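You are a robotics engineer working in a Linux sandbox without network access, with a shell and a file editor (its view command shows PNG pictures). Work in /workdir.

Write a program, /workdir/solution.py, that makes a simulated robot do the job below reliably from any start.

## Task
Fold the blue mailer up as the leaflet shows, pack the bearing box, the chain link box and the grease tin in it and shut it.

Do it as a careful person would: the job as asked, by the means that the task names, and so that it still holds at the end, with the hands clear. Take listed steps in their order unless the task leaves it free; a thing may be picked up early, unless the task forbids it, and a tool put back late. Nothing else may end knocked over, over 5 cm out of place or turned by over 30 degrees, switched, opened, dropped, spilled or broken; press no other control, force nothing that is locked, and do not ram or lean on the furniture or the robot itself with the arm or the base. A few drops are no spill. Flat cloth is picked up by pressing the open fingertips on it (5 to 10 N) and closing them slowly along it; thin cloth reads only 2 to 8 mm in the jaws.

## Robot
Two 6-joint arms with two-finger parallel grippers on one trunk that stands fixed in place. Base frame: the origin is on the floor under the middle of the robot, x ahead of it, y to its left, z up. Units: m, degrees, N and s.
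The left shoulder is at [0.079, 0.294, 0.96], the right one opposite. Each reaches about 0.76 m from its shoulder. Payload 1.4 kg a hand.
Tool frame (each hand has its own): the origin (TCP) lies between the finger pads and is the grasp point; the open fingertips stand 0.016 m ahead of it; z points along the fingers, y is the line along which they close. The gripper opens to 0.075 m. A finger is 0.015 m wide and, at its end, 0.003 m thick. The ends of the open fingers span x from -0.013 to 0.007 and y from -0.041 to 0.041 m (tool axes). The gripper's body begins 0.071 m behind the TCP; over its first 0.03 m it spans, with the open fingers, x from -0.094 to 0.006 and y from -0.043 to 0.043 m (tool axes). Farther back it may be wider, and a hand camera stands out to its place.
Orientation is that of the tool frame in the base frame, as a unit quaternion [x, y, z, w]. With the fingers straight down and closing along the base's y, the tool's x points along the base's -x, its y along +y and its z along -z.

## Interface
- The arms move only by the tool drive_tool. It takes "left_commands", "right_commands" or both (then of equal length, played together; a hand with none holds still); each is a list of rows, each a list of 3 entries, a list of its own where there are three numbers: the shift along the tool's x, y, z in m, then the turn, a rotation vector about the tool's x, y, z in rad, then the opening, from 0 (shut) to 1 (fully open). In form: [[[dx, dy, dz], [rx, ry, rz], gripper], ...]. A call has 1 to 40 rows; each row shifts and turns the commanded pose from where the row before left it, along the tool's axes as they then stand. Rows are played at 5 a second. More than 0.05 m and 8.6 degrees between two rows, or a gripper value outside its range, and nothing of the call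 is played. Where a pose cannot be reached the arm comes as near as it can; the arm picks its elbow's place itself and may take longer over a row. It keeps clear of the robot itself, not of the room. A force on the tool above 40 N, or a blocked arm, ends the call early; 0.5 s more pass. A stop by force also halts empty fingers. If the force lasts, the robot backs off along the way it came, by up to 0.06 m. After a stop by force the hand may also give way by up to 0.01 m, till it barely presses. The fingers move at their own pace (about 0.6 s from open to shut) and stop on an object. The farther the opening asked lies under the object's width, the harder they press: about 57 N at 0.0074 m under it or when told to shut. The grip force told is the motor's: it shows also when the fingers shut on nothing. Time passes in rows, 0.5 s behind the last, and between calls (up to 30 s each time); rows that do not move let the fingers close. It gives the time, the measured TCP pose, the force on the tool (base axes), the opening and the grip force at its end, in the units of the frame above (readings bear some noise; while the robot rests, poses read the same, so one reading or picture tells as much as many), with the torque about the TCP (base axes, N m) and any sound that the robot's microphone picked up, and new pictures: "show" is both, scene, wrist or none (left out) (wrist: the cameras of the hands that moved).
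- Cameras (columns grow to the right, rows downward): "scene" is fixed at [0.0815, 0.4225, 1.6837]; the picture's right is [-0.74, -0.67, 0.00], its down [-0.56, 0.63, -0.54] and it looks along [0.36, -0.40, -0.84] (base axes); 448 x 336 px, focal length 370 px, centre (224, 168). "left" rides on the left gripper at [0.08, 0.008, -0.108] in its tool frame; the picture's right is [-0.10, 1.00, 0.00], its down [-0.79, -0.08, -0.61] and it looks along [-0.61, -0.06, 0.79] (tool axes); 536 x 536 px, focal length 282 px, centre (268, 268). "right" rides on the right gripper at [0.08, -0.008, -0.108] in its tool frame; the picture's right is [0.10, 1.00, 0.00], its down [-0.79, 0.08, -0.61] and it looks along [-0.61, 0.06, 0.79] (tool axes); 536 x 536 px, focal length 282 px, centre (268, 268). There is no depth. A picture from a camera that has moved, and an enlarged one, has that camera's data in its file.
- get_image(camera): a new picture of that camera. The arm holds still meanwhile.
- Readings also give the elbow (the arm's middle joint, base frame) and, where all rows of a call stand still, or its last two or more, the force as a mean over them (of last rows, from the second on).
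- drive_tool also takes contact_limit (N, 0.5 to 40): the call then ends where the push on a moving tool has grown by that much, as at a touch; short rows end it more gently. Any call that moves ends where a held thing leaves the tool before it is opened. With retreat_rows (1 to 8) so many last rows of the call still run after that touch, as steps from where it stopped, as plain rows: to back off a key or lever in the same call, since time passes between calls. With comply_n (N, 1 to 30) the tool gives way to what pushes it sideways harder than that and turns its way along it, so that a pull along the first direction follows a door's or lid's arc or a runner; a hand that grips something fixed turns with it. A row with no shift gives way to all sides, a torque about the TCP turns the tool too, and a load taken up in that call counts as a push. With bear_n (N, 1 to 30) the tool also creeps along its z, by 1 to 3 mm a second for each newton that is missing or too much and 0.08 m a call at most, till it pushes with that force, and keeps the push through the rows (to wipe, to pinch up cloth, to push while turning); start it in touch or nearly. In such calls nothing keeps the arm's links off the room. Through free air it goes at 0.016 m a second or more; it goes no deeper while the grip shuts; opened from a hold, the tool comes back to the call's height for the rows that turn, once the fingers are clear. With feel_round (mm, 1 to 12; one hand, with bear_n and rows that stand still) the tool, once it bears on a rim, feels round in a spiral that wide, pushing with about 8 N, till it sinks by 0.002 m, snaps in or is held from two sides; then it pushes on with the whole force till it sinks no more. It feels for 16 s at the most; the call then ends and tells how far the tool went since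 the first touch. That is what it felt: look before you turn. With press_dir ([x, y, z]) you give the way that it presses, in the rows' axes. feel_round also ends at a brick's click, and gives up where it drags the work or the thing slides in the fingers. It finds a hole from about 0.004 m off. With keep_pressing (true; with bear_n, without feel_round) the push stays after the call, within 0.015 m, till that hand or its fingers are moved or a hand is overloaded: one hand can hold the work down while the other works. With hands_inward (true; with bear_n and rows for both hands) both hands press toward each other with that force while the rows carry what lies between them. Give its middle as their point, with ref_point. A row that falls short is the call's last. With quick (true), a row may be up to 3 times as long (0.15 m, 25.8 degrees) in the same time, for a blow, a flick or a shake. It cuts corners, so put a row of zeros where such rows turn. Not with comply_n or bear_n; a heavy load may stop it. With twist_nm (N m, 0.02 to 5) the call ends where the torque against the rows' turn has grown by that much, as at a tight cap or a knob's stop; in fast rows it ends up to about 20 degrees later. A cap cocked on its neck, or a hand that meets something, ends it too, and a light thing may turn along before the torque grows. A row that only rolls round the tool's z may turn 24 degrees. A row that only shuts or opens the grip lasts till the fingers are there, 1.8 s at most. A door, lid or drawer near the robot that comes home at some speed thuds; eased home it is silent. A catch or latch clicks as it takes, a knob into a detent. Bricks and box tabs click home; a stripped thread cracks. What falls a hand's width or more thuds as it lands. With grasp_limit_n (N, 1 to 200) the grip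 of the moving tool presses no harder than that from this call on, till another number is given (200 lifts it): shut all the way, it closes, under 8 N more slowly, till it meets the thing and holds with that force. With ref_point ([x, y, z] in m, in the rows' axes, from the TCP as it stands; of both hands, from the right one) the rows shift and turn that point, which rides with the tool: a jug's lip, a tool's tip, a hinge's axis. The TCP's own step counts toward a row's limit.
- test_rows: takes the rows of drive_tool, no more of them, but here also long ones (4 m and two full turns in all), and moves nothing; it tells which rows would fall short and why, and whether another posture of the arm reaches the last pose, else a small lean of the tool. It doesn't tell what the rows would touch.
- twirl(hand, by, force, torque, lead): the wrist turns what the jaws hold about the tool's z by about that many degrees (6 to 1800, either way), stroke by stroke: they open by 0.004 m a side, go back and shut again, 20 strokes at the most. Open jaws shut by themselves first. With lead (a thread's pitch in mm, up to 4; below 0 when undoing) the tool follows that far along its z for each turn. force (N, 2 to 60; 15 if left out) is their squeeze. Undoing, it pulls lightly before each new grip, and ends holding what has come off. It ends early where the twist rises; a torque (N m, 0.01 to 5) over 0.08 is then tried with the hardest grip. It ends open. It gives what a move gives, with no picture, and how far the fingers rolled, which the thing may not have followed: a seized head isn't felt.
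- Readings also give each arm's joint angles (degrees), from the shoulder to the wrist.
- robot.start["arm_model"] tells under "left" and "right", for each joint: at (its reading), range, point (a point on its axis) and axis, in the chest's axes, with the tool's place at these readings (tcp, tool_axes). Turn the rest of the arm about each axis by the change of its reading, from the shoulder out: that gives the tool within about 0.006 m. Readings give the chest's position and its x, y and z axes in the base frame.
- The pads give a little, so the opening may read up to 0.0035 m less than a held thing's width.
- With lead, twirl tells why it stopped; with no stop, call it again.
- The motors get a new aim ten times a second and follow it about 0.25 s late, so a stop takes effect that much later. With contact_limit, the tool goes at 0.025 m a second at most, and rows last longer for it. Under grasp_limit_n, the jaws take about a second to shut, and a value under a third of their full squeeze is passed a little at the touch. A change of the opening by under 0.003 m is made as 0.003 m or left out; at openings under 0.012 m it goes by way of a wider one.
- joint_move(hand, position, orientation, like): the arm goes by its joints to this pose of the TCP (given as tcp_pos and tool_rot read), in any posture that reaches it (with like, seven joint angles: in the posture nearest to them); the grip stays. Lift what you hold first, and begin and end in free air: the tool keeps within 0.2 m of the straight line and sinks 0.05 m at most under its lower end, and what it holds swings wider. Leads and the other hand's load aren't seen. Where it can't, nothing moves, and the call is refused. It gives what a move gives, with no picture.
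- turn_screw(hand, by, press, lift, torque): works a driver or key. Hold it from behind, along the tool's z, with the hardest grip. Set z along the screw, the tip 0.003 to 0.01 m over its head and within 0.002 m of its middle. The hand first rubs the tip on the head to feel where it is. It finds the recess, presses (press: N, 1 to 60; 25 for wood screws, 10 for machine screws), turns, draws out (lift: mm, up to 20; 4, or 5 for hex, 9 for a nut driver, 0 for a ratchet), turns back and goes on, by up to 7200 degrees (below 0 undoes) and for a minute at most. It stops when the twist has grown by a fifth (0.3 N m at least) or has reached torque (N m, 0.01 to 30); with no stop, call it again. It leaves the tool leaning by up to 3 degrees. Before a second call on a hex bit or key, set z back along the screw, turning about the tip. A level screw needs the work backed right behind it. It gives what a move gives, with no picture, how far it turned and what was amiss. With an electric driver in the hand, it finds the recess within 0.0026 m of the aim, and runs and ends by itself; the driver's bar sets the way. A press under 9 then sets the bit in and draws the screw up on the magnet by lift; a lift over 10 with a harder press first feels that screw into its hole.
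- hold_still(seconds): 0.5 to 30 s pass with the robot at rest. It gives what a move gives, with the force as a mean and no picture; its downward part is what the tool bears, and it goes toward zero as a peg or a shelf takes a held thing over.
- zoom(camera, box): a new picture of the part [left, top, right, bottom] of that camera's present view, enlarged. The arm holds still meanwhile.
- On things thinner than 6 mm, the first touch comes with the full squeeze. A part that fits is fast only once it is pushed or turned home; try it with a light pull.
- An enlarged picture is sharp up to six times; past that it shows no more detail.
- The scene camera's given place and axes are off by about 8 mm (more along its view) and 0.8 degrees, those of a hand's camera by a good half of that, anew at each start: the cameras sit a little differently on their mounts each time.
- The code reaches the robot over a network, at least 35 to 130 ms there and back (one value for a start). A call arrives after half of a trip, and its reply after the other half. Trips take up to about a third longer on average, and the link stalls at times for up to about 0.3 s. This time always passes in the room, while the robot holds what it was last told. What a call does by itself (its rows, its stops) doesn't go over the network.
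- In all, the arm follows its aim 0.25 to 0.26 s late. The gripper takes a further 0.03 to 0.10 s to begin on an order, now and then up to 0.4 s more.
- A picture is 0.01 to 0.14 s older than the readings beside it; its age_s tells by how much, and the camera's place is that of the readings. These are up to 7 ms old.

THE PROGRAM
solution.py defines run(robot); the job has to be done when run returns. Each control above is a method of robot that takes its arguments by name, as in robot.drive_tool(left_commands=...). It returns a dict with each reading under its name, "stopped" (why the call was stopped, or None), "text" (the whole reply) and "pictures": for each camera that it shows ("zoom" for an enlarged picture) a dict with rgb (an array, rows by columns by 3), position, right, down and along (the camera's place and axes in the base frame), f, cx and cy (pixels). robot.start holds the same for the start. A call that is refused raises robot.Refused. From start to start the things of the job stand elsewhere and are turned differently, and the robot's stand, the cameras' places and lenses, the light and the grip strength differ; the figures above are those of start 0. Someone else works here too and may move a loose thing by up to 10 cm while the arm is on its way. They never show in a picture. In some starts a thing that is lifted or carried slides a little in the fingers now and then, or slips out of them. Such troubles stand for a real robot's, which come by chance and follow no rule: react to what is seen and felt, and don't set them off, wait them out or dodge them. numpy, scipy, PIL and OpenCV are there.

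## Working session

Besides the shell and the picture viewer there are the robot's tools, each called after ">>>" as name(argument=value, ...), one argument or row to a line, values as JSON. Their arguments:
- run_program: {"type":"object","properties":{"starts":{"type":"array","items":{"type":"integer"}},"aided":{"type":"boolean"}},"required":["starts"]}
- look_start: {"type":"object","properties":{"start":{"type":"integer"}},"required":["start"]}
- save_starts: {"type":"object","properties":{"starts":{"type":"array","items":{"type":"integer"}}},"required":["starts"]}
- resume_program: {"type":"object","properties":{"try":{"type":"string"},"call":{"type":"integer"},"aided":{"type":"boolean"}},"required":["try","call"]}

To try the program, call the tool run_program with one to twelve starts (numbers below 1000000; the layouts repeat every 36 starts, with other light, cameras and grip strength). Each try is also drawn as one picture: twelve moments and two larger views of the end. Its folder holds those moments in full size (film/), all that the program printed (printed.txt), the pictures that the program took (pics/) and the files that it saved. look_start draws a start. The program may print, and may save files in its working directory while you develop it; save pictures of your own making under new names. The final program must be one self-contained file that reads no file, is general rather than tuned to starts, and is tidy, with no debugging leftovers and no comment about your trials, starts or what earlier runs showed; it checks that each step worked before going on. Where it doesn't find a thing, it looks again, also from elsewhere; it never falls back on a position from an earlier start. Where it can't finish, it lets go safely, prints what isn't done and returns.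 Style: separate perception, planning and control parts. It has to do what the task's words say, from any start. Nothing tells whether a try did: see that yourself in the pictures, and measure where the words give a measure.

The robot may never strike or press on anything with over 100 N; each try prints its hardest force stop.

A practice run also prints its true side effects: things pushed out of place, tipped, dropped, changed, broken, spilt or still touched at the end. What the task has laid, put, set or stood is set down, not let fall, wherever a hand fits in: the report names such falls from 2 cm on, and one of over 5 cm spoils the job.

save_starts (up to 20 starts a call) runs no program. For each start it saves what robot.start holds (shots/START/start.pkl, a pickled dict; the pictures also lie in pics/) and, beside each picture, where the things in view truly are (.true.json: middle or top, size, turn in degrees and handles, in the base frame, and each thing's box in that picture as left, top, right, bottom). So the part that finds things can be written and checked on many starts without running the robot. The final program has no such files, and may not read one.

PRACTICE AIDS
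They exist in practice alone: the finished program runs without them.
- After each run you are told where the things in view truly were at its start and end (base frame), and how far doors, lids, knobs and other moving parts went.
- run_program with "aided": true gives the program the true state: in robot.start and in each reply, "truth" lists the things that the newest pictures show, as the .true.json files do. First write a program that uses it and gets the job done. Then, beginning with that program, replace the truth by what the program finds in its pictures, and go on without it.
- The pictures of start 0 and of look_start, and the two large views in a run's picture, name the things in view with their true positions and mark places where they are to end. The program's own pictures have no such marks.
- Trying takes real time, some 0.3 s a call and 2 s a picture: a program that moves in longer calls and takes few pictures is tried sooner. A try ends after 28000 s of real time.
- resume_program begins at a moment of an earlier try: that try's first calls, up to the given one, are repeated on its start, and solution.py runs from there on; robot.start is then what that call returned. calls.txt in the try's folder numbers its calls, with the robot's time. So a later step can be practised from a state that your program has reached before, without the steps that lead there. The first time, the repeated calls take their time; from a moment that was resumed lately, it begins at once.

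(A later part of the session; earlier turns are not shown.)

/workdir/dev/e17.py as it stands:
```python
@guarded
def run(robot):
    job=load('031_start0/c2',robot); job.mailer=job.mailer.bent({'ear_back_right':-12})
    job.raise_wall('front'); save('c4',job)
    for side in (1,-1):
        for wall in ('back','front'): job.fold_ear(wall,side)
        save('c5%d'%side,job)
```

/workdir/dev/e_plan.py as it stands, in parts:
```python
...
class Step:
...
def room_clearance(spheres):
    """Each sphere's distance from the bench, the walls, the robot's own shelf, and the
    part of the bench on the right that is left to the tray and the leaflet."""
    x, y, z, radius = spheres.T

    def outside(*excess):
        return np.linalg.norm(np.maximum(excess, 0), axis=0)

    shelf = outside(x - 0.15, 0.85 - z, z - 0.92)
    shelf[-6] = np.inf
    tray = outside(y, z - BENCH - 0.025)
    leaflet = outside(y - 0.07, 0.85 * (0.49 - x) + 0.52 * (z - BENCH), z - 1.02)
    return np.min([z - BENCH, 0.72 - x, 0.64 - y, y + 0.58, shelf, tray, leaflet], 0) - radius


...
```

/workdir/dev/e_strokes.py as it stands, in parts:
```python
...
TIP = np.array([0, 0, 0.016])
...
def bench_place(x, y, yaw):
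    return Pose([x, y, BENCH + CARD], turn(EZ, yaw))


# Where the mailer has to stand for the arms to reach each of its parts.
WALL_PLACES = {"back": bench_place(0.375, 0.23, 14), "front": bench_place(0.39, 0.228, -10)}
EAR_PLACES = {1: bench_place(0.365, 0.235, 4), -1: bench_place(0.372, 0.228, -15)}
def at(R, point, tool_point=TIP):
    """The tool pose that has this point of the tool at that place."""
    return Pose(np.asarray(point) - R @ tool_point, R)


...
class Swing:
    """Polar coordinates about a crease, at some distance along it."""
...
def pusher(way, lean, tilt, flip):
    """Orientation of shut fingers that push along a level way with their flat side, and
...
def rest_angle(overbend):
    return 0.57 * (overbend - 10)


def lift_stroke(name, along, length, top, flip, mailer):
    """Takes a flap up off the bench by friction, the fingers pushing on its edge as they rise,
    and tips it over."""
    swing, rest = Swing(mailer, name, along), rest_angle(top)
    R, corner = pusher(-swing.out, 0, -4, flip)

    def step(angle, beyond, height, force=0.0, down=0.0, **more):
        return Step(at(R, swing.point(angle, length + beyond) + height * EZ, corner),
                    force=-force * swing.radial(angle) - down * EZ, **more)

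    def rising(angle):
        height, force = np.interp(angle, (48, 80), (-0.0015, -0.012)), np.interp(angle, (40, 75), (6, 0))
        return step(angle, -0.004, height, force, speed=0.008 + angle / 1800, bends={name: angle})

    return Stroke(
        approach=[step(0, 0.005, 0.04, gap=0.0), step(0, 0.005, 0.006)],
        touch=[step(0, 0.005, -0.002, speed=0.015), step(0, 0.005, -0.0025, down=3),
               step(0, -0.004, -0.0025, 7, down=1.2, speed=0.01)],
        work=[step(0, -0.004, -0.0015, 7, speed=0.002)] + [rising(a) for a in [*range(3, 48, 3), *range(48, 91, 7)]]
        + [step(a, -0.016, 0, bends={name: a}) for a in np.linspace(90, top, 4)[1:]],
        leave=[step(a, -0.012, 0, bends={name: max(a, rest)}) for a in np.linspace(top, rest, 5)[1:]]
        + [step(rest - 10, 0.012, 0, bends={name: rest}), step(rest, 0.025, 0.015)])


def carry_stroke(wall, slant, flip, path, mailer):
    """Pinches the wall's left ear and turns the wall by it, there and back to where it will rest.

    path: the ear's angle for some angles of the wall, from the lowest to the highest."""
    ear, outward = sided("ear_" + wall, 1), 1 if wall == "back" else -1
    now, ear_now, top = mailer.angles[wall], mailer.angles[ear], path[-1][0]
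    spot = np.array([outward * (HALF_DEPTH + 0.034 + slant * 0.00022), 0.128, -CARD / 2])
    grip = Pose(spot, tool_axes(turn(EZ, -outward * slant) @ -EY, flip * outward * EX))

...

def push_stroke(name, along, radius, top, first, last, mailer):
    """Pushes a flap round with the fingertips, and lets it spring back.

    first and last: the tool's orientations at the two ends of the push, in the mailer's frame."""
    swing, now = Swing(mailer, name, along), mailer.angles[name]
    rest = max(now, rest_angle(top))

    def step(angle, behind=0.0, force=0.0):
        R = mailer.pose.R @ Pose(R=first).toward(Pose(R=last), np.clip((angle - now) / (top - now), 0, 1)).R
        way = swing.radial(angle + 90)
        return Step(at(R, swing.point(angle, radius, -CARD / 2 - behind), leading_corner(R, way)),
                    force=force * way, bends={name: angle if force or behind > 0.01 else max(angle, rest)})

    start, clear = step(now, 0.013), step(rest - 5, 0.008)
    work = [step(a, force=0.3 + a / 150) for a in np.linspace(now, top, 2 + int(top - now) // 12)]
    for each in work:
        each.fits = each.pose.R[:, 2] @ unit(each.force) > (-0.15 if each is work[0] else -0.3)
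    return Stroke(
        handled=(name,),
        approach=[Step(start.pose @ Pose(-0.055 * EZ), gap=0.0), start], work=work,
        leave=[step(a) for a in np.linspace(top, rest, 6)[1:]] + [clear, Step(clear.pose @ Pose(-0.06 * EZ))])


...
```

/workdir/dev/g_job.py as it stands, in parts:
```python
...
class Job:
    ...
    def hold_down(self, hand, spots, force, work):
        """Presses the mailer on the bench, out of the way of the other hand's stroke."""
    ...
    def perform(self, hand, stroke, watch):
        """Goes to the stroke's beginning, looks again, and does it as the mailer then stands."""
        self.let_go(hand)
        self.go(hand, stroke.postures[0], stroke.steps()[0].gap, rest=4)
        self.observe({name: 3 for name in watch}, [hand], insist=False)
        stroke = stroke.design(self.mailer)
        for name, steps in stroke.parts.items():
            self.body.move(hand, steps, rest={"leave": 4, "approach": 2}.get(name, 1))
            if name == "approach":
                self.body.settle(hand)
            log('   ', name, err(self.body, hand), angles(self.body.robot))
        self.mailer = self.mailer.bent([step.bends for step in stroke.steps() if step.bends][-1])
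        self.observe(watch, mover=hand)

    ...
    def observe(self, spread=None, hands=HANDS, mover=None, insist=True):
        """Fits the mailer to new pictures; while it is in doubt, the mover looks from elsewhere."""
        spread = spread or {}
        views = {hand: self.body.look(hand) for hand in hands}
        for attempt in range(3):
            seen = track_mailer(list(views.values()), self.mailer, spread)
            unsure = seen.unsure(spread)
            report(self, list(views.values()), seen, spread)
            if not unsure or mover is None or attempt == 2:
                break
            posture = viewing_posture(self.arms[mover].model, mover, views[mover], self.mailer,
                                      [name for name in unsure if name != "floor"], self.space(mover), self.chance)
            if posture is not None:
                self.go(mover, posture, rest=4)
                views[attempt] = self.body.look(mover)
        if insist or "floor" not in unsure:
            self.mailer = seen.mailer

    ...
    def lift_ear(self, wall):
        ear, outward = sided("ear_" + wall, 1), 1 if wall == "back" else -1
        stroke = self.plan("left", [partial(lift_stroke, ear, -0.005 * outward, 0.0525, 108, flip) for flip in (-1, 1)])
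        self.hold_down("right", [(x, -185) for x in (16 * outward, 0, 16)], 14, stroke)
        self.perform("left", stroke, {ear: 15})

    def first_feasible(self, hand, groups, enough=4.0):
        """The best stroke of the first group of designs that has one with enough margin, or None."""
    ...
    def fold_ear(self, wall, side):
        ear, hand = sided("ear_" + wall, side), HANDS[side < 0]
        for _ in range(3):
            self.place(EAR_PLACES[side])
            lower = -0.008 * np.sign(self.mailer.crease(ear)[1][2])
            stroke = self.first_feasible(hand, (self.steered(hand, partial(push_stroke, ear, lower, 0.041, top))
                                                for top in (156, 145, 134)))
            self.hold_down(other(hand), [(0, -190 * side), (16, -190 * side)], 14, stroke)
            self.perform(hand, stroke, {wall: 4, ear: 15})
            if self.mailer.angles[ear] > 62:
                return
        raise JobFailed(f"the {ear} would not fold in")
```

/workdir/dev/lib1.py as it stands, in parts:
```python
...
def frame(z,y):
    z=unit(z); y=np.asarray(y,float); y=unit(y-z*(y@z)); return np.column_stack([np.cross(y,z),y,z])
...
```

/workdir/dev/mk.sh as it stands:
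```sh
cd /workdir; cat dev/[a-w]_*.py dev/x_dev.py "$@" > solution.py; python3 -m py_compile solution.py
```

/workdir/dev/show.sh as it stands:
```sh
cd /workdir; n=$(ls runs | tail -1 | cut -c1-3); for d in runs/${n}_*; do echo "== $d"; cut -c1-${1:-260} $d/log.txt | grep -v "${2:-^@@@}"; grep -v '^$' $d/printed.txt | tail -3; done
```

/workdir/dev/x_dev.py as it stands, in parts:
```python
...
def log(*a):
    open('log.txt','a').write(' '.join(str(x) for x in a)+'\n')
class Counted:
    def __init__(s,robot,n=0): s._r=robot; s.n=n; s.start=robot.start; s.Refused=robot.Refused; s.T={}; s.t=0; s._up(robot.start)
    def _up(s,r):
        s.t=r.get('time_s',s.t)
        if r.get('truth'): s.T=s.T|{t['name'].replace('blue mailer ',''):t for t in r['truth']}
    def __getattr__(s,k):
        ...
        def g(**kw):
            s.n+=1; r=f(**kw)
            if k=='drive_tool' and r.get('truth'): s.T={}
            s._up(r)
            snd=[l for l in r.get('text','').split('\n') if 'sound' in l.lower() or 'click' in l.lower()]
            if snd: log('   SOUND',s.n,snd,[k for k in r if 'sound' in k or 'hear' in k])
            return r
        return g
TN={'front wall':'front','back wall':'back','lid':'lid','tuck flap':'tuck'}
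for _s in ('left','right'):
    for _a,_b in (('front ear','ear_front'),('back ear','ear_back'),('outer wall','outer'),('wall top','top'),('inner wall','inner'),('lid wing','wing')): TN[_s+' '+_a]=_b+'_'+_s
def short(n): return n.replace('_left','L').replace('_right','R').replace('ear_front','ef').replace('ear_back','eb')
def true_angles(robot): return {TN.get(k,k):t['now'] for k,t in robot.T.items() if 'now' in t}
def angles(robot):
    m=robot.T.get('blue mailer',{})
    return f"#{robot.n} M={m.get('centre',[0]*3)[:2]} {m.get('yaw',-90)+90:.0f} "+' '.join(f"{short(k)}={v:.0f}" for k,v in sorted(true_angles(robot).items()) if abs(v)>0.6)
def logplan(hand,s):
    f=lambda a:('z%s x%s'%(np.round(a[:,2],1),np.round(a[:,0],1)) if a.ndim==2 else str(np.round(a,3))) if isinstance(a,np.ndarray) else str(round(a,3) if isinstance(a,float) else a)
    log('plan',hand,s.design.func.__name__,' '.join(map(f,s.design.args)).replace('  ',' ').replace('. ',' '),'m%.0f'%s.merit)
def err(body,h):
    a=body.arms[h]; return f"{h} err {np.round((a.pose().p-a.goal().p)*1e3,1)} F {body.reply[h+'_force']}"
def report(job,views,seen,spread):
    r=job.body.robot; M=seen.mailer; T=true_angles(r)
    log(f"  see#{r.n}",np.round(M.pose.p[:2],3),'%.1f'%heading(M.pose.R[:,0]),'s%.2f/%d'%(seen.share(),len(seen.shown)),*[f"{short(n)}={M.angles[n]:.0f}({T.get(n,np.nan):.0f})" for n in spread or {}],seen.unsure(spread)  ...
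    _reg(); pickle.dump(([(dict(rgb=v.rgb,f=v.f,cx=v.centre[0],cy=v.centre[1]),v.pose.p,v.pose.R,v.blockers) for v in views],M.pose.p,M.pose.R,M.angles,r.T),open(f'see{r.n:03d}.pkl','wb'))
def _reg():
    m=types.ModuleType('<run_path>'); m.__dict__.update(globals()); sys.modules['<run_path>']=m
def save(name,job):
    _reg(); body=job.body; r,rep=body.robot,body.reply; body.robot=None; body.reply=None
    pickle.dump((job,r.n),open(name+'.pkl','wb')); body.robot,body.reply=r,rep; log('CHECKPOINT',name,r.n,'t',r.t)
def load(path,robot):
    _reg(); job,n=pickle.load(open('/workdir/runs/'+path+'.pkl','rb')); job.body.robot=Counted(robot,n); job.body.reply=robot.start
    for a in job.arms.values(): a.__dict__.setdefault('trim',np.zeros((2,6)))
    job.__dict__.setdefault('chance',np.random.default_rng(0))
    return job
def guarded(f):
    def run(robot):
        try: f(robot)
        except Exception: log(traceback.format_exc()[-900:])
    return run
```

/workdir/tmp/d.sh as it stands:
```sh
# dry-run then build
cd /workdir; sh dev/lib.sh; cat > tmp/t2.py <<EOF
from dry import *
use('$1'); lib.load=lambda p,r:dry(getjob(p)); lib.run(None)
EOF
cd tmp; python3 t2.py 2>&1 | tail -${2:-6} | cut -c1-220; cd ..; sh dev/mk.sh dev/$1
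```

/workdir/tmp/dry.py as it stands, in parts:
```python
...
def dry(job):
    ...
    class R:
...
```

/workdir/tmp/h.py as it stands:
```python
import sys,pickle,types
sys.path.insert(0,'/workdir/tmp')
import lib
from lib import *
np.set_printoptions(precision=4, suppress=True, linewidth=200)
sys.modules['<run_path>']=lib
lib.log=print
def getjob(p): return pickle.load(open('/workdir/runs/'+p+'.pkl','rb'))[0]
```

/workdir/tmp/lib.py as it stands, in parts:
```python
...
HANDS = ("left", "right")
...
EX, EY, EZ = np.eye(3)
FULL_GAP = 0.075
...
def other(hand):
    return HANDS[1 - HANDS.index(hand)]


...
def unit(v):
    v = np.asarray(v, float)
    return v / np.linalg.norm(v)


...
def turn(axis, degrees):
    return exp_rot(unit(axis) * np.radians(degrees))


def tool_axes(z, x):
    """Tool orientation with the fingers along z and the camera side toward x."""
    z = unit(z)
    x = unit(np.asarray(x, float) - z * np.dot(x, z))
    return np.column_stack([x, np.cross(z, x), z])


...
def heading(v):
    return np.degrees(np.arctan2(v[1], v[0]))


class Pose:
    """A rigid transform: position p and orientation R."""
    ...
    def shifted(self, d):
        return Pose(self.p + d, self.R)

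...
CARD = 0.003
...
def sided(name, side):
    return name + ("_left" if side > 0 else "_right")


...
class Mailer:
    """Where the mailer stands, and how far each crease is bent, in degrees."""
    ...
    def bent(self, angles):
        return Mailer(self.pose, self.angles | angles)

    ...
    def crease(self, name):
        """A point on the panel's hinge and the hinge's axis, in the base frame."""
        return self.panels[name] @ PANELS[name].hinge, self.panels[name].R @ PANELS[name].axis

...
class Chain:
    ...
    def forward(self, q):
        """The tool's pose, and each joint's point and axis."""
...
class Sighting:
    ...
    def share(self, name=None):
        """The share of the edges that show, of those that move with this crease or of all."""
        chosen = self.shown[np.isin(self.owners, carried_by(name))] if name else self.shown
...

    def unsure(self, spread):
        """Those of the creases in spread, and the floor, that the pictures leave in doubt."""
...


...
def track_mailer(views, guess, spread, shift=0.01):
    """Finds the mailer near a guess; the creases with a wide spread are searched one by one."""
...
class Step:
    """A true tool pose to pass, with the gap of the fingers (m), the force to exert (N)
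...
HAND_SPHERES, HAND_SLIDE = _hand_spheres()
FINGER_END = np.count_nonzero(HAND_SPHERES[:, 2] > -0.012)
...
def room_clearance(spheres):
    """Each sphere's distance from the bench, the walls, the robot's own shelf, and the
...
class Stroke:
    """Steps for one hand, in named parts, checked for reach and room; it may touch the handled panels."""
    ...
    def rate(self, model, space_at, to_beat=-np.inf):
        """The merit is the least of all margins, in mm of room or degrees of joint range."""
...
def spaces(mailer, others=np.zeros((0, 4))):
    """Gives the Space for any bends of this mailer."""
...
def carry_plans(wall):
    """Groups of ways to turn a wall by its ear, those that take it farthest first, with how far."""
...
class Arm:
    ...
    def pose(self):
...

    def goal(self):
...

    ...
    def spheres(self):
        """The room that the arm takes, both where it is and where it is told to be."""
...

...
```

```bash
cd /workdir; sh dev/show.sh 200 'settle\|approach\|release\|press_stroke\|CHECK'
```

```text
== runs/032_start0
  see#116 [0.377 0.231] 13.7 s0.96/273  | M=[0.384, 0.234] 14 back=81 ebL=6 ebR=-12 efR=1 lid=1 outerR=-1
  see#121 [0.385 0.225] -7.3 s0.84/219  | M=[0.394, 0.228] -6 back=76 ebL=6 ebR=-12 efR=1
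  see#124 [0.388 0.228] -8.8 s0.85/219  | M=[0.396, 0.231] -8 back=76 ebL=6 ebR=-12 efR=1
plan left lift_stroke ear_front_left 0.005 0.052 108 -1 m17
hold right (array([-0.016, -0.185,  0.   ]), (0, 0, 0)) 12.4
  see#131 [0.389 0.227] -8.2 s0.75/85 efL=-1(0)  | M=[0.396, 0.231] -8 back=76 ebL=6 ebR=-12 efR=1
    touch left err [-1.5  0.6  1.4] F [2.8, 8.6, 0.8] #133 M=[0.396, 0.231] -8 back=76 ebR=-12 efR=1
    work left err [ 1.8 24.1 11.3] F [0.3, 4.9, 10.6] #134 M=[0.396, 0.231] -8 back=76 ebR=-12 efL=72 efR=1
    leave left err [ 0.  -2.4 -0.3] F [-0.3, 1.2, -1.6] #135 M=[0.396, 0.231] -8 back=76 ebR=-12 efL=41 efR=1
  see#137 [0.387 0.228] -8.4 s0.88/211 efL=41(41)  | M=[0.396, 0.231] -8 back=76 ebR=-12 efL=41 efR=1
plan left carry_stroke front 41 1 ((0, 35), (60, 28), (85, 0), (105, -18), (120, -25)) m15
hold right (array([ 0.  , -0.19,  0.  ]), (15, 0, 0)) 19.7
  see#143 [0.394 0.227] -7.1 s0.67/248 front=-2(-0) efL=41(41) efR=0(1)  | M=[0.396, 0.23] -8 back=76 ebL=6 ebR=-12 efL=41 efR=1
ll
    self.perform("left", stroke, {wall: 8, ear: 15, sided("ear_" + wall, -1): 6})
    ~~~~~~~~~~~~^^^^^^^^^^^^^^^^^^^^^^^^^^^^^^^^^^^^^^^^^^^^^^^^^^^^^^^^^^^^^^^^^
  File "solution.py", line 1551, in perform
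    ~~~~~~~~~~~~~~^^^^^^^^^^^^^^^^^^^^^^^^^^^^^^^^^^^^^^^^^^^^^^^^^^^^^^^^^^^^
  File "solution.py", line 1456, in move
    self.follow(tracks, **options)
    ~~~~~~~~~~~^^^^^^^^^^^^^^^^^^^
  File "solution.py", line 1448, in follow
    self._play(rows, **options)
    ~~~~~~~~~~^^^^^^^^^^^^^^^^^
  File "solution.py", line 1432, in _play
    raise JobFailed(reply["stopped"] or [l for l in reply["text"].split("\n") if "out of reach" in l][0])
```

```bash
cd /workdir; tail -2 runs/032_start0/log.txt | cut -c1-700; tail -3 runs/032_start0/calls.txt | cut -c1-300; grep -n "#14[34]\|#14[5-9]" runs/032_start0/log.txt | cut -c1-200; sed -i 's/except Exception: log(traceback.format_exc()\[-900:\])/except Exception as e: log("EXC",repr(e)[:600],[(f.name,f.lineno) for f in traceback.extract_tb(e.__traceback__)][2:])/' dev/x_dev.py
```

```text
<run_path>.JobFailed: left hand out of reach, approached as far as the arm can: row 2 (row 2: the arm would meet the robot's body; short by 0.012 m and 1.0 degrees)

142 324.2 s drive_tool
143 324.3 s get_image
144 325.4 s drive_tool
16:  see#143 [0.394 0.227] -7.1 s0.67/248 front=-2(-0) efL=41(41) efR=0(1)  | M=[0.396, 0.23] -8 back=76 ebL=6 ebR=-12 efL=41 efR=1
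```

```bash
cd /workdir/tmp; cat > t.py <<'EOF'
from dry import *
job=dry(getjob('031_start0/c2'))
M=Mailer(Pose([.394,.227,.743],turn(EZ,-7.1)),{'back':76,'ear_front_left':41,'front':-2}); m=job.arms['left'].model
s=carry_plans('front')[0][1][0](M); s.rate(m,spaces(M)); print(s.merit)
np.set_printoptions(precision=3)
for k in (0,1,2,5,7):
    S=s.spheres[k]; rc=room_clearance(S); i=rc[FINGER_END:].argmin()+FINGER_END
    pts=m.chain.forward(s.postures[k])[1]
    print(k,np.degrees(s.postures[k]).round(),i-len(HAND_SPHERES),S[i],'%.3f'%rc[i],'elbow',pts[2],'wrist',pts[3],'kn',pts[4],'cam',S[len(HAND_SPHERES)-3,:3])
EOF
python3 t.py; grep -l "robot's body" /workdir/runs/*/log.txt /workdir/runs/*/printed.txt
```

```text
16.250095911788414
0 [-50.  38. 121.  39.  30. -46.] -3 [0.174 0.438 0.816 0.02 ] 0.022 elbow [0.177 0.44  1.168] wrist [0.268 0.549 0.959] kn [0.277 0.56  0.876] cam [0.174 0.438 0.816]
1 [-49.  38. 124.  34.  29. -44.] -3 [0.173 0.428 0.807 0.02 ] 0.029 elbow [0.181 0.438 1.167] wrist [0.266 0.536 0.951] kn [0.277 0.549 0.868] cam [0.173 0.428 0.807]
2 [-45.  40. 132.  18.  28. -36.] -40 [0.299 0.379 0.759 0.005] 0.014 elbow [0.193 0.435 1.162] wrist [0.259 0.501 0.927] kn [0.277 0.52  0.848] cam [0.171 0.399 0.782]
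5 [-43.  39. 129.  22.  33. -30.] -40 [0.303 0.375 0.774 0.005] 0.029 elbow [0.195 0.427 1.165] wrist [0.275 0.502 0.938] kn [0.294 0.521 0.858] cam [0.178 0.401 0.804]
7 [-39.  38. 122.  31.  42. -18.] -3 [0.188 0.4   0.825 0.02 ] 0.025 elbow [0.204 0.415 1.167] wrist [0.311 0.502 0.956] kn [0.33  0.517 0.875] cam [0.188 0.4   0.825]
/workdir/runs/032_start0/log.txt
```

View /workdir/runs/032_start0/film.png

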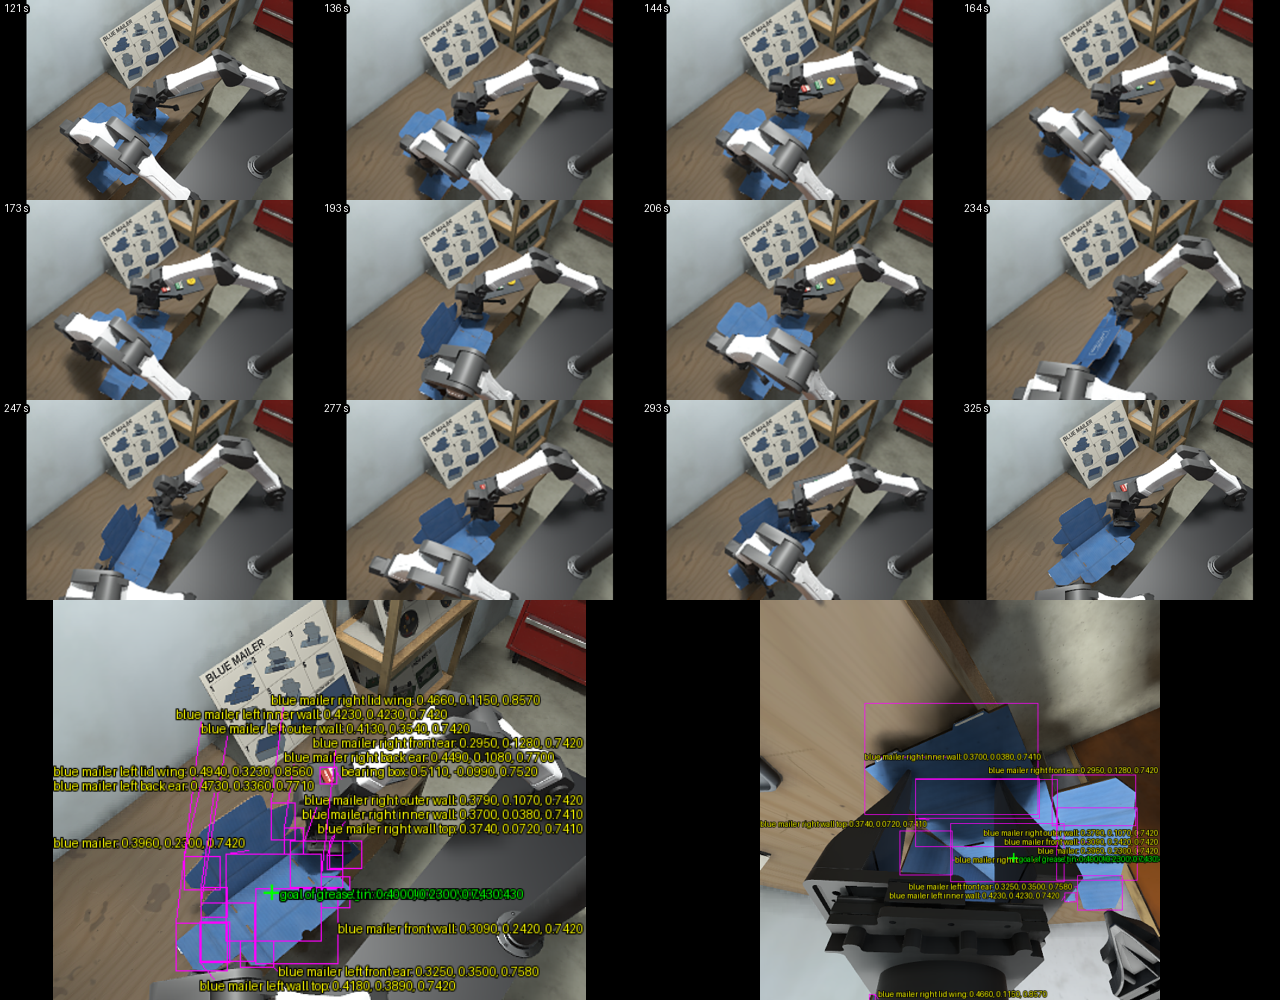

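```bash
cd /workdir; python3 - <<'EOF'
s=open('dev/e_plan.py').read()
s=s.replace("shelf = outside(x - 0.15, 0.85 - z, z - 0.92)","shelf = outside(x - 0.16, z - 0.92)")
open('dev/e_plan.py','w').write(s)
s=open('dev/e_strokes.py').read()
s=s.replace('bench_place(0.39, 0.228, -10)','bench_place(0.42, 0.232, -5)')
open('dev/e_strokes.py','w').write(s)
s=open('dev/g_job.py').read()
s=s.replace('''        spread = spread or {}
        views =''','''        spread = {name: 2.5 for name, angle in self.mailer.angles.items() if abs(angle) > 5} | (spread or {})
        views =''')
s=s.replace('''            log('   ', name, err(self.body, hand), angles(self.body.robot))
''','''            if name not in ('approach', 'release', 'leave'): log('   ', name, err(self.body, hand))
''')
open('dev/g_job.py','w').write(s)
s=open('dev/x_dev.py').read()
s=s.replace("            s._up(r)\n","""            s._up(r)
            if k=='drive_tool':
                A=true_angles(s); ch=[f"{short(n)}={v:.0f}" for n,v in sorted(A.items()) if abs(v-s.A.get(n,v))>2.5]
                s.A|={n:v for n,v in A.items() if abs(v-s.A.get(n,999))>2.5}
                m=s.T.get('blue mailer')
                if m and (s.M is None or np.abs((np.r_[m['centre'],m['yaw']/400,m['tilt']/400]-s.M)).max()>.0035):
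                    s.M=np.r_[m['centre'],m['yaw']/400,m['tilt']/400]; ch.append(f"M={m['centre']} {m['yaw']+90} t{m['tilt']}")
                if ch: log(f'      #{s.n}',*ch)
""").replace("s.T={}; s.t=0; s._up(robot.start)","s.T={}; s.t=0; s._up(robot.start); s.A=true_angles(s); s.M=None")
a=s.index('    log(f"  see#'); b=s.index('    _reg(); pickle.dump(([')
s=s[:a]+'''    log(f"  see#{r.n}",np.round(M.pose.p[:2],3),'%.1f'%heading(M.pose.R[:,0]),'s%.2f/%d'%(seen.share(),len(seen.shown)),*[f"{short(n)}={M.angles[n]:.0f}"+(f"({T[n]:.0f})" if abs(T.get(n,M.angles[n])-M.angles[n])>2 else '') for n in spread if spread[n]>3 or abs(T.get(n,M.angles[n])-M.angles[n])>2],seen.unsure(spread) or '')
'''+s[b:]
s=s.replace('''return f"{h} err {np.round((a.pose().p-a.goal().p)*1e3,1)} F {body.reply[h+'_force']}"''','''return f"err {np.round((a.pose().p-a.goal().p)*1e3).astype(int)} F {np.round(body.reply[h+'_force']).astype(int)}"''')
open('dev/x_dev.py','w').write(s)
EOF
time sh tmp/d.sh e17.py 30 | grep -v press
```

```text
plan left lift_stroke ear_front_left 0.005 0.052 108 -1 m17
hold right (array([-0.016, -0.185,  0.   ]), (15, 0, 0)) 26.2
plan left carry_stroke front 41 1 ((0, 35), (60, 28), (85, 0), (105, -18), (120, -25)) m15
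hold right (array([ 0.  , -0.19,  0.  ]), (15, 0, 0)) 20.5
plan left tip_over_stroke front -0.03 0.063 168 8 1 m22
hold right (array([ 0.  , -0.19,  0.  ]), (40, 25, 0)) 12.1
plan left push_stroke ear_back_left -0.008 0.041 156 z[-0 -0.5 -0.9] x[-0 -0.9 0.5] z[ 0.4 -0.7 -0.6] x[-0.4 -0.7 0.6] m13
hold right (array([ 0.  , -0.19,  0.  ]), (15, 0, 0)) 23.4
plan left push_stroke ear_front_left 0.008 0.041 156 z[-0 -0.7 -0.7] x[ 0.7 -0.5 0.5] z[-0.3 -0.4 -0.9] x[ 0.3 -0.9 0.4] m16
hold right (array([ 0.  , -0.19,  0.  ]), (15, 0, 0)) 23.4
plan right push_stroke ear_back_right 0.008 0.041 156 z[-0.3 0.6 -0.7] x[ 0.9 -0.2 -0.5] z[ 0  0.7 -0.7] x[ 1 -0 -0.] m10
hold left (array([0.  , 0.19, 0.  ]), (0, 0, 0)) 28.5
plan right push_stroke ear_front_right -0.008 0.041 156 z[-0.1 0.2 -1 ] x[ 0.5 -0.8 -0.3] z[-0.2 0.4 -0.9] x[ 0.4 -0.8 -0.5] m14
hold left (array([0.  , 0.19, 0.  ]), (0, 0, 0)) 28.5
real	0m12.222s
user	0m12.325s
sys	0m0.098s
```

>>> resume_program(
  try="031_start0",
  call=111,
  aided=true,
)

```text
start 0: the program ran to its end; ended at 622 s after 151 calls; force stops 0; side effects: spares mailer left roll is still touched; spares mailer left inner is still touched; picture: runs/033_start0/film.png
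truly, at the start (base frame, m): blue mailer middle [0.488, 0.246, 0.741], turned -85.0 degrees; bearing box middle [0.511, -0.099, 0.752], turned -27.0 degrees; blue mailer inside top [0.492, 0.246, 0.743], turned -85.0 degrees; chain link box middle [0.473, -0.162, 0.752], turned -34.0 degrees; grease tin middle [0.436, -0.224, 0.753], turned -31.0 degrees; blue mailer front wall middle [0.401, 0.238, 0.741], turned to 0.0 degrees (shut 90.0, open 0.0); blue mailer right front ear middle [0.412, 0.124, 0.741], turned to -0.0 degrees (shut 90.0, open 0.0); blue mailer left front ear middle [0.392, 0.353, 0.741], turned to -0.0 degrees (shut 90.0, open 0.0); blue mailer right outer wall middle [0.499, 0.121, 0.741], turned to -0.0 degrees (shut 90.0, open 0.0); blue mailer right wall top middle [0.502, 0.087, 0.741], turned to 0.0 degrees (shut 90.0, open 0.0); blue mailer left outer wall middle [0.477, 0.37, 0.741], turned to -0.0 degrees (shut 90.0, open 0.0); blue mailer right inner wall middle [0.505, 0.053, 0.741], turned to 0.0 degrees (shut 90.0, open 0.0); blue mailer back wall middle [0.576, 0.254, 0.741], turned to -0.0 degrees (shut 90.0, open 0.0); blue mailer left wall top middle [0.474, 0.405, 0.741], turned to 0.0 degrees (shut 90.0, open 0.0); blue mailer right back ear middle [0.584, 0.139, 0.741], turned to 0.0 degrees (shut 90.0, open 0.0); blue mailer left inner wall middle [0.471, 0.439, 0.741], turned to 0.0 degrees (shut 90.0, open 0.0)
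truly, at the end (base frame, m): blue mailer middle [0.388, 0.231, 0.742], turned -101.0 degrees; bearing box middle [0.511, -0.099, 0.752], turned -27.0 degrees; blue mailer inside top [0.392, 0.23, 0.744], turned -101.0 degrees; chain link box middle [0.473, -0.162, 0.752], turned -34.0 degrees; grease tin middle [0.436, -0.224, 0.753], turned -31.0 degrees; blue mailer left inner wall middle [0.425, 0.422, 0.741], turned to 0.1 degrees (shut 90.0, open 0.0); blue mailer left wall top middle [0.419, 0.388, 0.741], turned to -0.1 degrees (shut 90.0, open 0.0); blue mailer left outer wall middle [0.412, 0.354, 0.741], turned to 0.5 degrees (shut 90.0, open 0.0); blue mailer right back ear middle [0.416, 0.13, 0.781], turned to 80.5 degrees (shut 90.0, open 0.0); blue mailer left front ear middle [0.351, 0.356, 0.771], turned to 4.8 degrees (shut 90.0, open 0.0); blue mailer right front ear middle [0.308, 0.13, 0.774], turned to 8.2 degrees (shut 90.0, open 0.0); blue mailer right outer wall middle [0.363, 0.109, 0.742], turned to -1.9 degrees (shut 90.0, open 0.0); blue mailer right lid wing middle [0.474, 0.108, 0.85], turned to -0.7 degrees (shut 90.0, open 0.0); blue mailer left back ear middle [0.453, 0.315, 0.779], turned to 78.5 degrees (shut 90.0, open 0.0); blue mailer back wall middle [0.457, 0.218, 0.771], turned to 64.1 degrees (shut 90.0, open 0.0); blue mailer front wall middle [0.327, 0.244, 0.773], turned to 79.2 degrees (shut 90.0, open 0.0)
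truly, parts that move: blue mailer front wall turns from 90 (shut) to 0 (open) degrees: 0 at the start, 0 to 142.2 on the way, 79.2 at the end; blue mailer right front ear turns from 90 (shut) to 0 (open) degrees: -0 at the start, -8.5 to 16 on the way, 8.2 at the end; blue mailer left front ear turns from 90 (shut) to 0 (open) degrees: -0 at the start, -25.4 to 98.7 on the way, 4.8 at the end; blue mailer right outer wall turns from 90 (shut) to 0 (open) degrees: -0 at the start, -4.1 to -0 on the way, -1.9 at the end; blue mailer right wall top turns from 90 (shut) to 0 (open) degrees: 0 at the start, -0.3 to 2.9 on the way, 1.2 at the end; blue mailer left outer wall turns from 90 (shut) to 0 (open) degrees: -0 at the start, -0 to 1.1 on the way, 0.5 at the end; blue mailer right inner wall turns from 90 (shut) to 0 (open) degrees: 0 at the start, 0 to 1.8 on the way, 1.2 at the end; blue mailer back wall turns from 90 (shut) to 0 (open) degrees: -0 at the start, -0 to 80.9 on the way, 64.1 at the end
```

```bash
cd /workdir; sh dev/show.sh 260 'settle\|press_stroke\|^hold'
```

```text
== runs/033_start0
      #112 M=[0.384, 0.234, 0.742] 14.0 t0
  see#116 [0.377 0.231] 13.6 s0.96/261 
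      #119 back=77 M=[0.415, 0.234, 0.742] -1.0 t0
  see#121 [0.407 0.232] -1.7 s0.94/177 
      #122 M=[0.427, 0.235, 0.742] -3.0 t0
  see#124 [0.421 0.232] -4.3 s0.94/178 
plan left lift_stroke ear_front_left 0.005 0.052 108 -1 m17
  see#131 [0.421 0.231] -3.7 s0.76/84 
    touch err [-2  1  1] F [2 8 2]
      #134 efL=99
    work err [-1  7  1] F [0 1 2]
      #135 efL=50
  see#137 [0.418 0.232] -4.0 s0.93/265 efL=50 
plan left carry_stroke front 41 1 ((0, 35), (60, 28), (85, 0), (105, -18), (120, -25)) m12
  see#143 [0.419 0.232] -3.8 s0.89/264 
      #145 efL=35
    grasp err [2 2 1] F [-1 -2  3]
      #146 efL=-10 front=92 outerR=-4
      #147 efL=-25 front=117
    work err [2 1 0] F [0 1 2]
      #148 efL=23 front=62 outerR=-1
    back err [4 2 0] F [3 3 0]
      #149 efL=9
      #150 efL=6 front=60
  see#152 [0.42  0.232] -4.5 s0.89/239 front=61 efL=6 efR=1 
CHECKPOINT w152 152 t 345.2
plan left tip_over_stroke front -0.03 0.063 168 8 1 m22
  see#158 [0.421 0.231] -4.6 s0.95/114 
      #160 efL=-6 efR=-5 front=140
    work err [-16   2  12] F [-7  0 16]
      #161 efR=-1 front=74
  see#163 [0.421 0.227] -4.7 s0.86/181 front=74 efL=6(-6) efR=-0 ['ear_front_left']
  see#165 [0.421 0.231] -4.9 s0.81/359 front=74 efL=-5 efR=2(-1) ['ear_front_right']
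  see#167 [0.421 0.231] -4.9 s0.83/476 front=74 efL=-6 efR=-1 
CHECKPOINT w167 167 t 387.9
plan left tip_over_stroke front -0.03 0.063 168 8 1 m22
  see#173 [0.423 0.23 ] -4.7 s0.93/120 
      #175 efL=-11 efR=-8 front=142
    work err [-12   0  15] F [-8  0 16]
      #176 efL=-6 efR=-1 front=79
  see#178 [0.42  0.229] -4.7 s0.87/187 front=80 efL=-6 efR=-1 ['ear_front_left']
  see#180 [0.421 0.23 ] -5.0 s0.88/333 front=79 efL=-5 efR=-2 
CHECKPOINT w180 180 t 419.2
CHECKPOINT c4 180 t 419.2
  see#185 [0.422 0.232] -4.8 s0.86/254 
      #188 M=[0.379, 0.235, 0.742] 2.0 t0
  see#190 [0.368 0.233] 1.5 s0.79/183 
      #191 M=[0.376, 0.237, 0.742] 4.0 t0
  see#193 [0.367 0.234] 3.9 s0.77/200 
plan left push_stroke ear_back_left -0.008 0.041 156 z[-0.1 -0.2 -1 ] x[-0.5 -0.8 0.3] z[ 0.3 -0.6 -0.7] x[ 0.3 -0.7 0.7] m9
      #196 back=74
  see#200 [0.368 0.236] 4.1 s0.93/111 
      #203 back=69 ebL=153
    work err [ 0  0 -2] F [-1  1  2]
      #204 ebL=79
  see#206 [0.368 0.235] 4.3 s0.80/176 back=69 ebL=78 
plan left push_stroke ear_front_left 0.008 0.041 156 z[ 0.1 0.2 -1 ] x[-0.5 -0.8 -0.3] z[ 0.3 0 -1 ] x[-0.7 -0.7 -0.2] m17
  see#212 [0.37  0.235] 4.9 s0.94/145 
      #214 efL=6 front=105 M=[0.383, 0.237, 0.742] 3.0 t0
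    work err [-18   0  -6] F [ 1  1 -1]
      #215 front=79
  see#217 [0.375 0.234] 1.7 s0.78/262 front=79 efL=111(6) ['ear_front_left']
  see#219 [0.375 0.234] 1.9 s0.76/457 front=80 efL=71(6) ['ear_front_left']
  see#221 [0.375 0.235] 1.9 s0.82/710 front=80 efL=72(6) ['ear_front_left']
CHECKPOINT c51 221 t 518.3
  see#226 [0.376 0.235] 1.9 s0.81/318 efL=68(6) 
      #229 M=[0.384, 0.229, 0.742] -11.0 t0
  see#231 [0.375 0.226] -12.8 s0.71/148 efL=68(6) 
  see#234 [0.374 0.228] -13.8 s0.79/146 efL=68(6) 
plan right push_stroke ear_back_right 0.008 0.041 156 z[-0.2 0.4 -0.9] x[-0.4 0.8 0.5] z[ 0.6 0.3 -0.7] x[-0.8 0.5 -0.5] m7
  see#241 [0.376 0.226] -13.0 s0.98/125 efL=68(6) 
      #243 back=64 ebR=157
    work err [2 2 4] F [-3 -3  2]
      #244 ebR=80
  see#246 [0.375 0.227] -13.1 s0.96/213 back=64 efL=68(6) ebR=81 
plan right push_stroke ear_front_right -0.008 0.041 156 z[ 0.1 0.2 -1 ] x[ 0.3 -0.9 -0.2] z[ 0  0.5 -0.9] x[-0 -0.9 -0.5] m15
  see#252 [0.374 0.227] -13.6 s0.85/163 efL=68(6) 
      #255 efR=16 front=108 outerR=-4 topR=3
    work err [-16 -43   0] F [ 0 -8  8]
      #256 efR=8 front=79 M=[0.388, 0.231, 0.742] -11.0 t0
  see#258 [0.38  0.229] -12.0 s0.85/240 front=79 efL=68(5) efR=94(8) ['front', 'ear_front_right']
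  see#260 [0.38  0.229] -12.0 s0.85/429 front=80 efL=68(5) efR=94(8) ['ear_front_right']
  see#262 [0.38 0.23] -12.0 s0.81/613 front=80 efL=68(5) efR=89(8) ['front', 'ear_front_right']
CHECKPOINT c5-1 262 t 621.7
```

```bash
cd /workdir; python3 - <<'EOF'
s=open('dev/e_strokes.py').read()
a=s.index('def lift_stroke('); b=s.index('def carry_stroke(')
s=s[:a]+'''def lift_stroke(name, along, length, path, lean, flip, mailer):
    """Takes a flap up off the bench by friction, the fingers pushing on its edge as they rise,
    and tips it over along a path of bends."""
    R, corner = pusher(-Swing(mailer, name, along).out, lean, -4, flip)

    def step(bends, beyond, under, force=0.0, down=0.0, **more):
        swing = Swing(mailer.bent(bends), name, along)
        radial = swing.radial(bends[name])
        point = swing.point(bends[name], length + beyond) - under * (radial if radial @ R[:, 1] * corner[1] > 0 else EZ)
        return Step(at(R, point, corner), force=-force * radial - down * EZ, **more)

    def rising(bends):
        angle = sum(bends.values())
        under, force = np.interp(angle, (48, 80), (0.0015, 0.012)), np.interp(angle, (40, 75), (6, 0))
        return step(bends, -0.004, under, force, speed=0.008 + min(angle, 90) / 1800, bends=bends)

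    flat, rest = {name: 0}, {crease: rest_angle(top) for crease, top in path[-1].items()}
    back = [{crease: top + k * (rest[crease] - top) for crease, top in path[-1].items()} for k in (0.25, 0.5, 0.75, 1)]
    clear = step(rest | {name: rest[name] - 10}, 0.014, 0, bends=rest)
    return Stroke(
        handled=tuple(path[-1]),
        approach=[step(flat, 0.005, -0.04, gap=0.0), step(flat, 0.005, -0.006)],
        touch=[step(flat, 0.005, 0.002, speed=0.015), step(flat, 0.005, 0.0025, down=3),
               step(flat, -0.004, 0.0025, 7, down=1.2, speed=0.01)],
        work=[step(flat, -0.004, 0.0015, 7, speed=0.002)] + [rising({name: a}) for a in range(3, 43, 3)]
        + [rising(bends) for bends in path],
        leave=[step(bends, -0.004, 0.008, bends=bends) for bends in back] + [clear, Step(clear.pose.shifted(0.025 * EZ))])


def ear_lifts(wall):
    ear = sided("ear_" + wall, 1)
    return [partial(lift_stroke, ear, -0.005 if wall == "back" else 0.005, 0.0525,
                    [{ear: angle} for angle in range(48, 112, 7)], 0, flip) for flip in (-1, 1)]


def curled(side, outer, roll):
    """The bends of a side wall whose inner half is rolled over by this angle."""
    return {sided("outer", side): outer, sided("top", side): roll / 2, sided("inner", side): roll / 2}


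def side_lifts(side):
    totals = np.arange(48, 161, 8)
    outers = np.interp(totals, (40, 80, 125, 160), (0, 20, 45, 58))
    path = [curled(side, outer, total - outer) for total, outer in zip(totals, outers)]
    return [partial(lift_stroke, sided("inner", side), 0.0, 0.0608, path, lean, flip)
            for lean in (0, 10, 18) for flip in (1, -1)]


def roll_stroke(side, along, tilt, lean, flip, mailer):
    """Open fingers straddle the curled side wall; one raises its outer half, the other rolls
    the inner half over the ears and down, and they pinch its tabs home."""
    outer, inner = sided("outer", side), sided("inner", side)
    swing = Swing(mailer, outer, side * along)

    def straddle(first, second, **more):
        across = unit(second - first)
        z = turn(across, -side * lean) @ np.cross(across, swing.axis)
        R = tool_axes(z, flip * side * swing.axis)
        return Step(at(R, (first + second) / 2, TIP + [0.0055 * np.sign(R[:, 0] @ np.cross(across, swing.axis)), 0, 0]),
                    gap=min(FULL_GAP, np.linalg.norm(second - first)), **more)

    def raising(angle, behind=0.0):
        first = swing.point(angle, 0.05, -CARD / 2 - behind)
        bends = {outer: angle if not behind else now}
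        return straddle(first, first + FULL_GAP * swing.radial(180 - tilt), bends=bends,
                        force=(angle - now) / 45 * swing.radial(angle + 90))

    def rolling(roll):
        bends = curled(side, 90, roll)
        radius = np.interp(roll, (90, 180), (0.044, 0.038))
        second = Swing(mailer.bent(bends), inner, side * along).point(roll / 2, radius, -CARD / 2)
        height = min(0.05, (second - swing.centre) @ swing.up - np.interp(roll, (100, 180), (0.01, 0)))
        return straddle(swing.point(90, height, -CARD / 2), second, bends=bends, force=-1.5 * swing.out, speed=0.025)

    now = mailer.angles[outer]
    start, last = raising(now, 0.005), rolling(180)
    return Stroke(
        handled=(outer, sided("top", side), inner, sided("ear_front", side), sided("ear_back", side)),
        approach=[Step(start.pose @ Pose(-0.075 * EZ), gap=FULL_GAP), Step(start.pose @ Pose(-0.025 * EZ))],
        lift=[start] + [raising(a) for a in np.linspace(now, 90, 8)],
        work=[rolling(roll) for roll in range(50, 181, 10)],
        pinch=[Step(last.pose, gap=0.0)] * 3 + [Step(last.pose, force=-5 * EZ)] * 2 + [Step(last.pose)],
        leave=[Step(last.pose, gap=0.026)] * 3 + [Step(last.pose @ Pose(-0.06 * EZ), bends=last.bends)])


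def roll_designs(side):
    return [partial(roll_stroke, side, along, tilt, lean, flip)
            for tilt in (54, 46) for along in (0.0, -0.012) for lean in (15, 25, 35) for flip in (-1, 1)]


'''+s[b:]
s=s.replace("def push_stroke(name, along, radius, top, first, last, mailer):","def push_stroke(name, along, radius, top, ahead, first, last, mailer):")
s=s.replace('''    first and last: the tool's orientations at the two ends of the push, in the mailer's frame."""''','''    ahead: the least sine by which the fingers point into the flap at the outset;
    first and last: the tool's orientations at the two ends of the push, in the mailer's frame."""''')
s=s.replace('''    for each in work:
        each.fits = each.pose.R[:, 2] @ unit(each.force) > (-0.15 if each is work[0] else -0.3)
''','''    for each, least in zip(work, np.linspace(ahead, 0.2, len(work))):
        each.fits = each.pose.R[:, 2] @ unit(each.force) > least
''')
open('dev/e_strokes.py','w').write(s)

s=open('dev/g_job.py').read()
s=s.replace('''[partial(lift_stroke, ear, -0.005 * outward, 0.0525, 108, flip) for flip in (-1, 1)]''','ear_lifts(wall)')
s=s.replace('''            lower = -0.008 * np.sign(self.mailer.crease(ear)[1][2])
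''','''            lower, ahead = -0.017 * np.sign(self.mailer.crease(ear)[1][2]), 0.25 if wall == "front" else -0.15
''').replace("ear, lower, 0.041, top))","ear, lower, 0.044, top, ahead))")
s=s.replace('''            unsure = seen.unsure(spread)
            report''','''            if seen.unsure(spread) and mover:
                wide = {name: 40 for name in seen.unsure(spread) if spread.get(name, 0) > 6}
                seen = max(seen, track_mailer(list(views.values()), self.mailer, spread | wide), key=lambda s: s.merit)
            unsure = seen.unsure(spread)
            report''')
s=s.rstrip()+'''

    # ---- the side walls ----

    def fold_side(self, side):
        hand = HANDS[side < 0]
        creases = list(curled(side, 0, 0))
        spots = [(0, -190 * side), (16, -190 * side)]
        stroke = self.first_feasible(hand, [side_lifts(side)])
        self.hold_down(other(hand), spots, 14, stroke)
        self.perform(hand, stroke, dict(zip(creases, (10, 5, 10))))
        save('s%d' % self.body.robot.n, self)
        stroke = self.first_feasible(hand, [roll_designs(side)])
        self.hold_down(other(hand), spots, 14, stroke)
        self.perform(hand, stroke, dict(zip(creases, (10, 5, 10))))


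'''
open('dev/g_job.py','w').write(s)
s=open('dev/x_dev.py').read()
s=s.replace("else str(round(a,3) if isinstance(a,float) else a)","else str(round(a,3) if isinstance(a,float) else '' if isinstance(a,list) else a)")
open('dev/x_dev.py','w').write(s)
EOF
cat > dev/e18.py <<'EOF'
@guarded
def run(robot):
    job=load('033_start0/c4',robot)
    for side in (1,-1):
        for wall in ('back','front'): job.fold_ear(wall,side)
        save('c5%d'%side,job)
    job.fold_side(-1)
EOF
time sh tmp/d.sh e18.py 30 | grep -v press
```

```text
plan left push_stroke ear_back_left -0.017 0.044 156 -0.15 z[-0 -0.7 -0.7] x[ 0.7 -0.5 0.5] z[ 0.3 -0.6 -0.7] x[ 0.3 -0.7 0.7] m13
hold right (array([ 0.  , -0.19,  0.  ]), (15, 0, 0)) 23.4
Traceback (most recent call last):
  File "/workdir/tmp/t2.py", line 2, in <module>
    use('e18.py'); lib.load=lambda p,r:dry(getjob(p)); lib.run(None)
                                                       ~~~~~~~^^^^^^
  File "<string>", line 5, in run
  File "/workdir/tmp/lib.py", line 1751, in fold_ear
    stroke = self.first_feasible(hand, (self.steered(hand, partial(push_stroke, ear, lower, 0.044, top, ahead))
  File "/workdir/tmp/lib.py", line 1720, in first_feasible
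    raise JobFailed(f"the {hand} hand has no room to work")
lib.JobFailed: the left hand has no room to work
real	0m7.594s
user	0m7.635s
sys	0m0.078s
```

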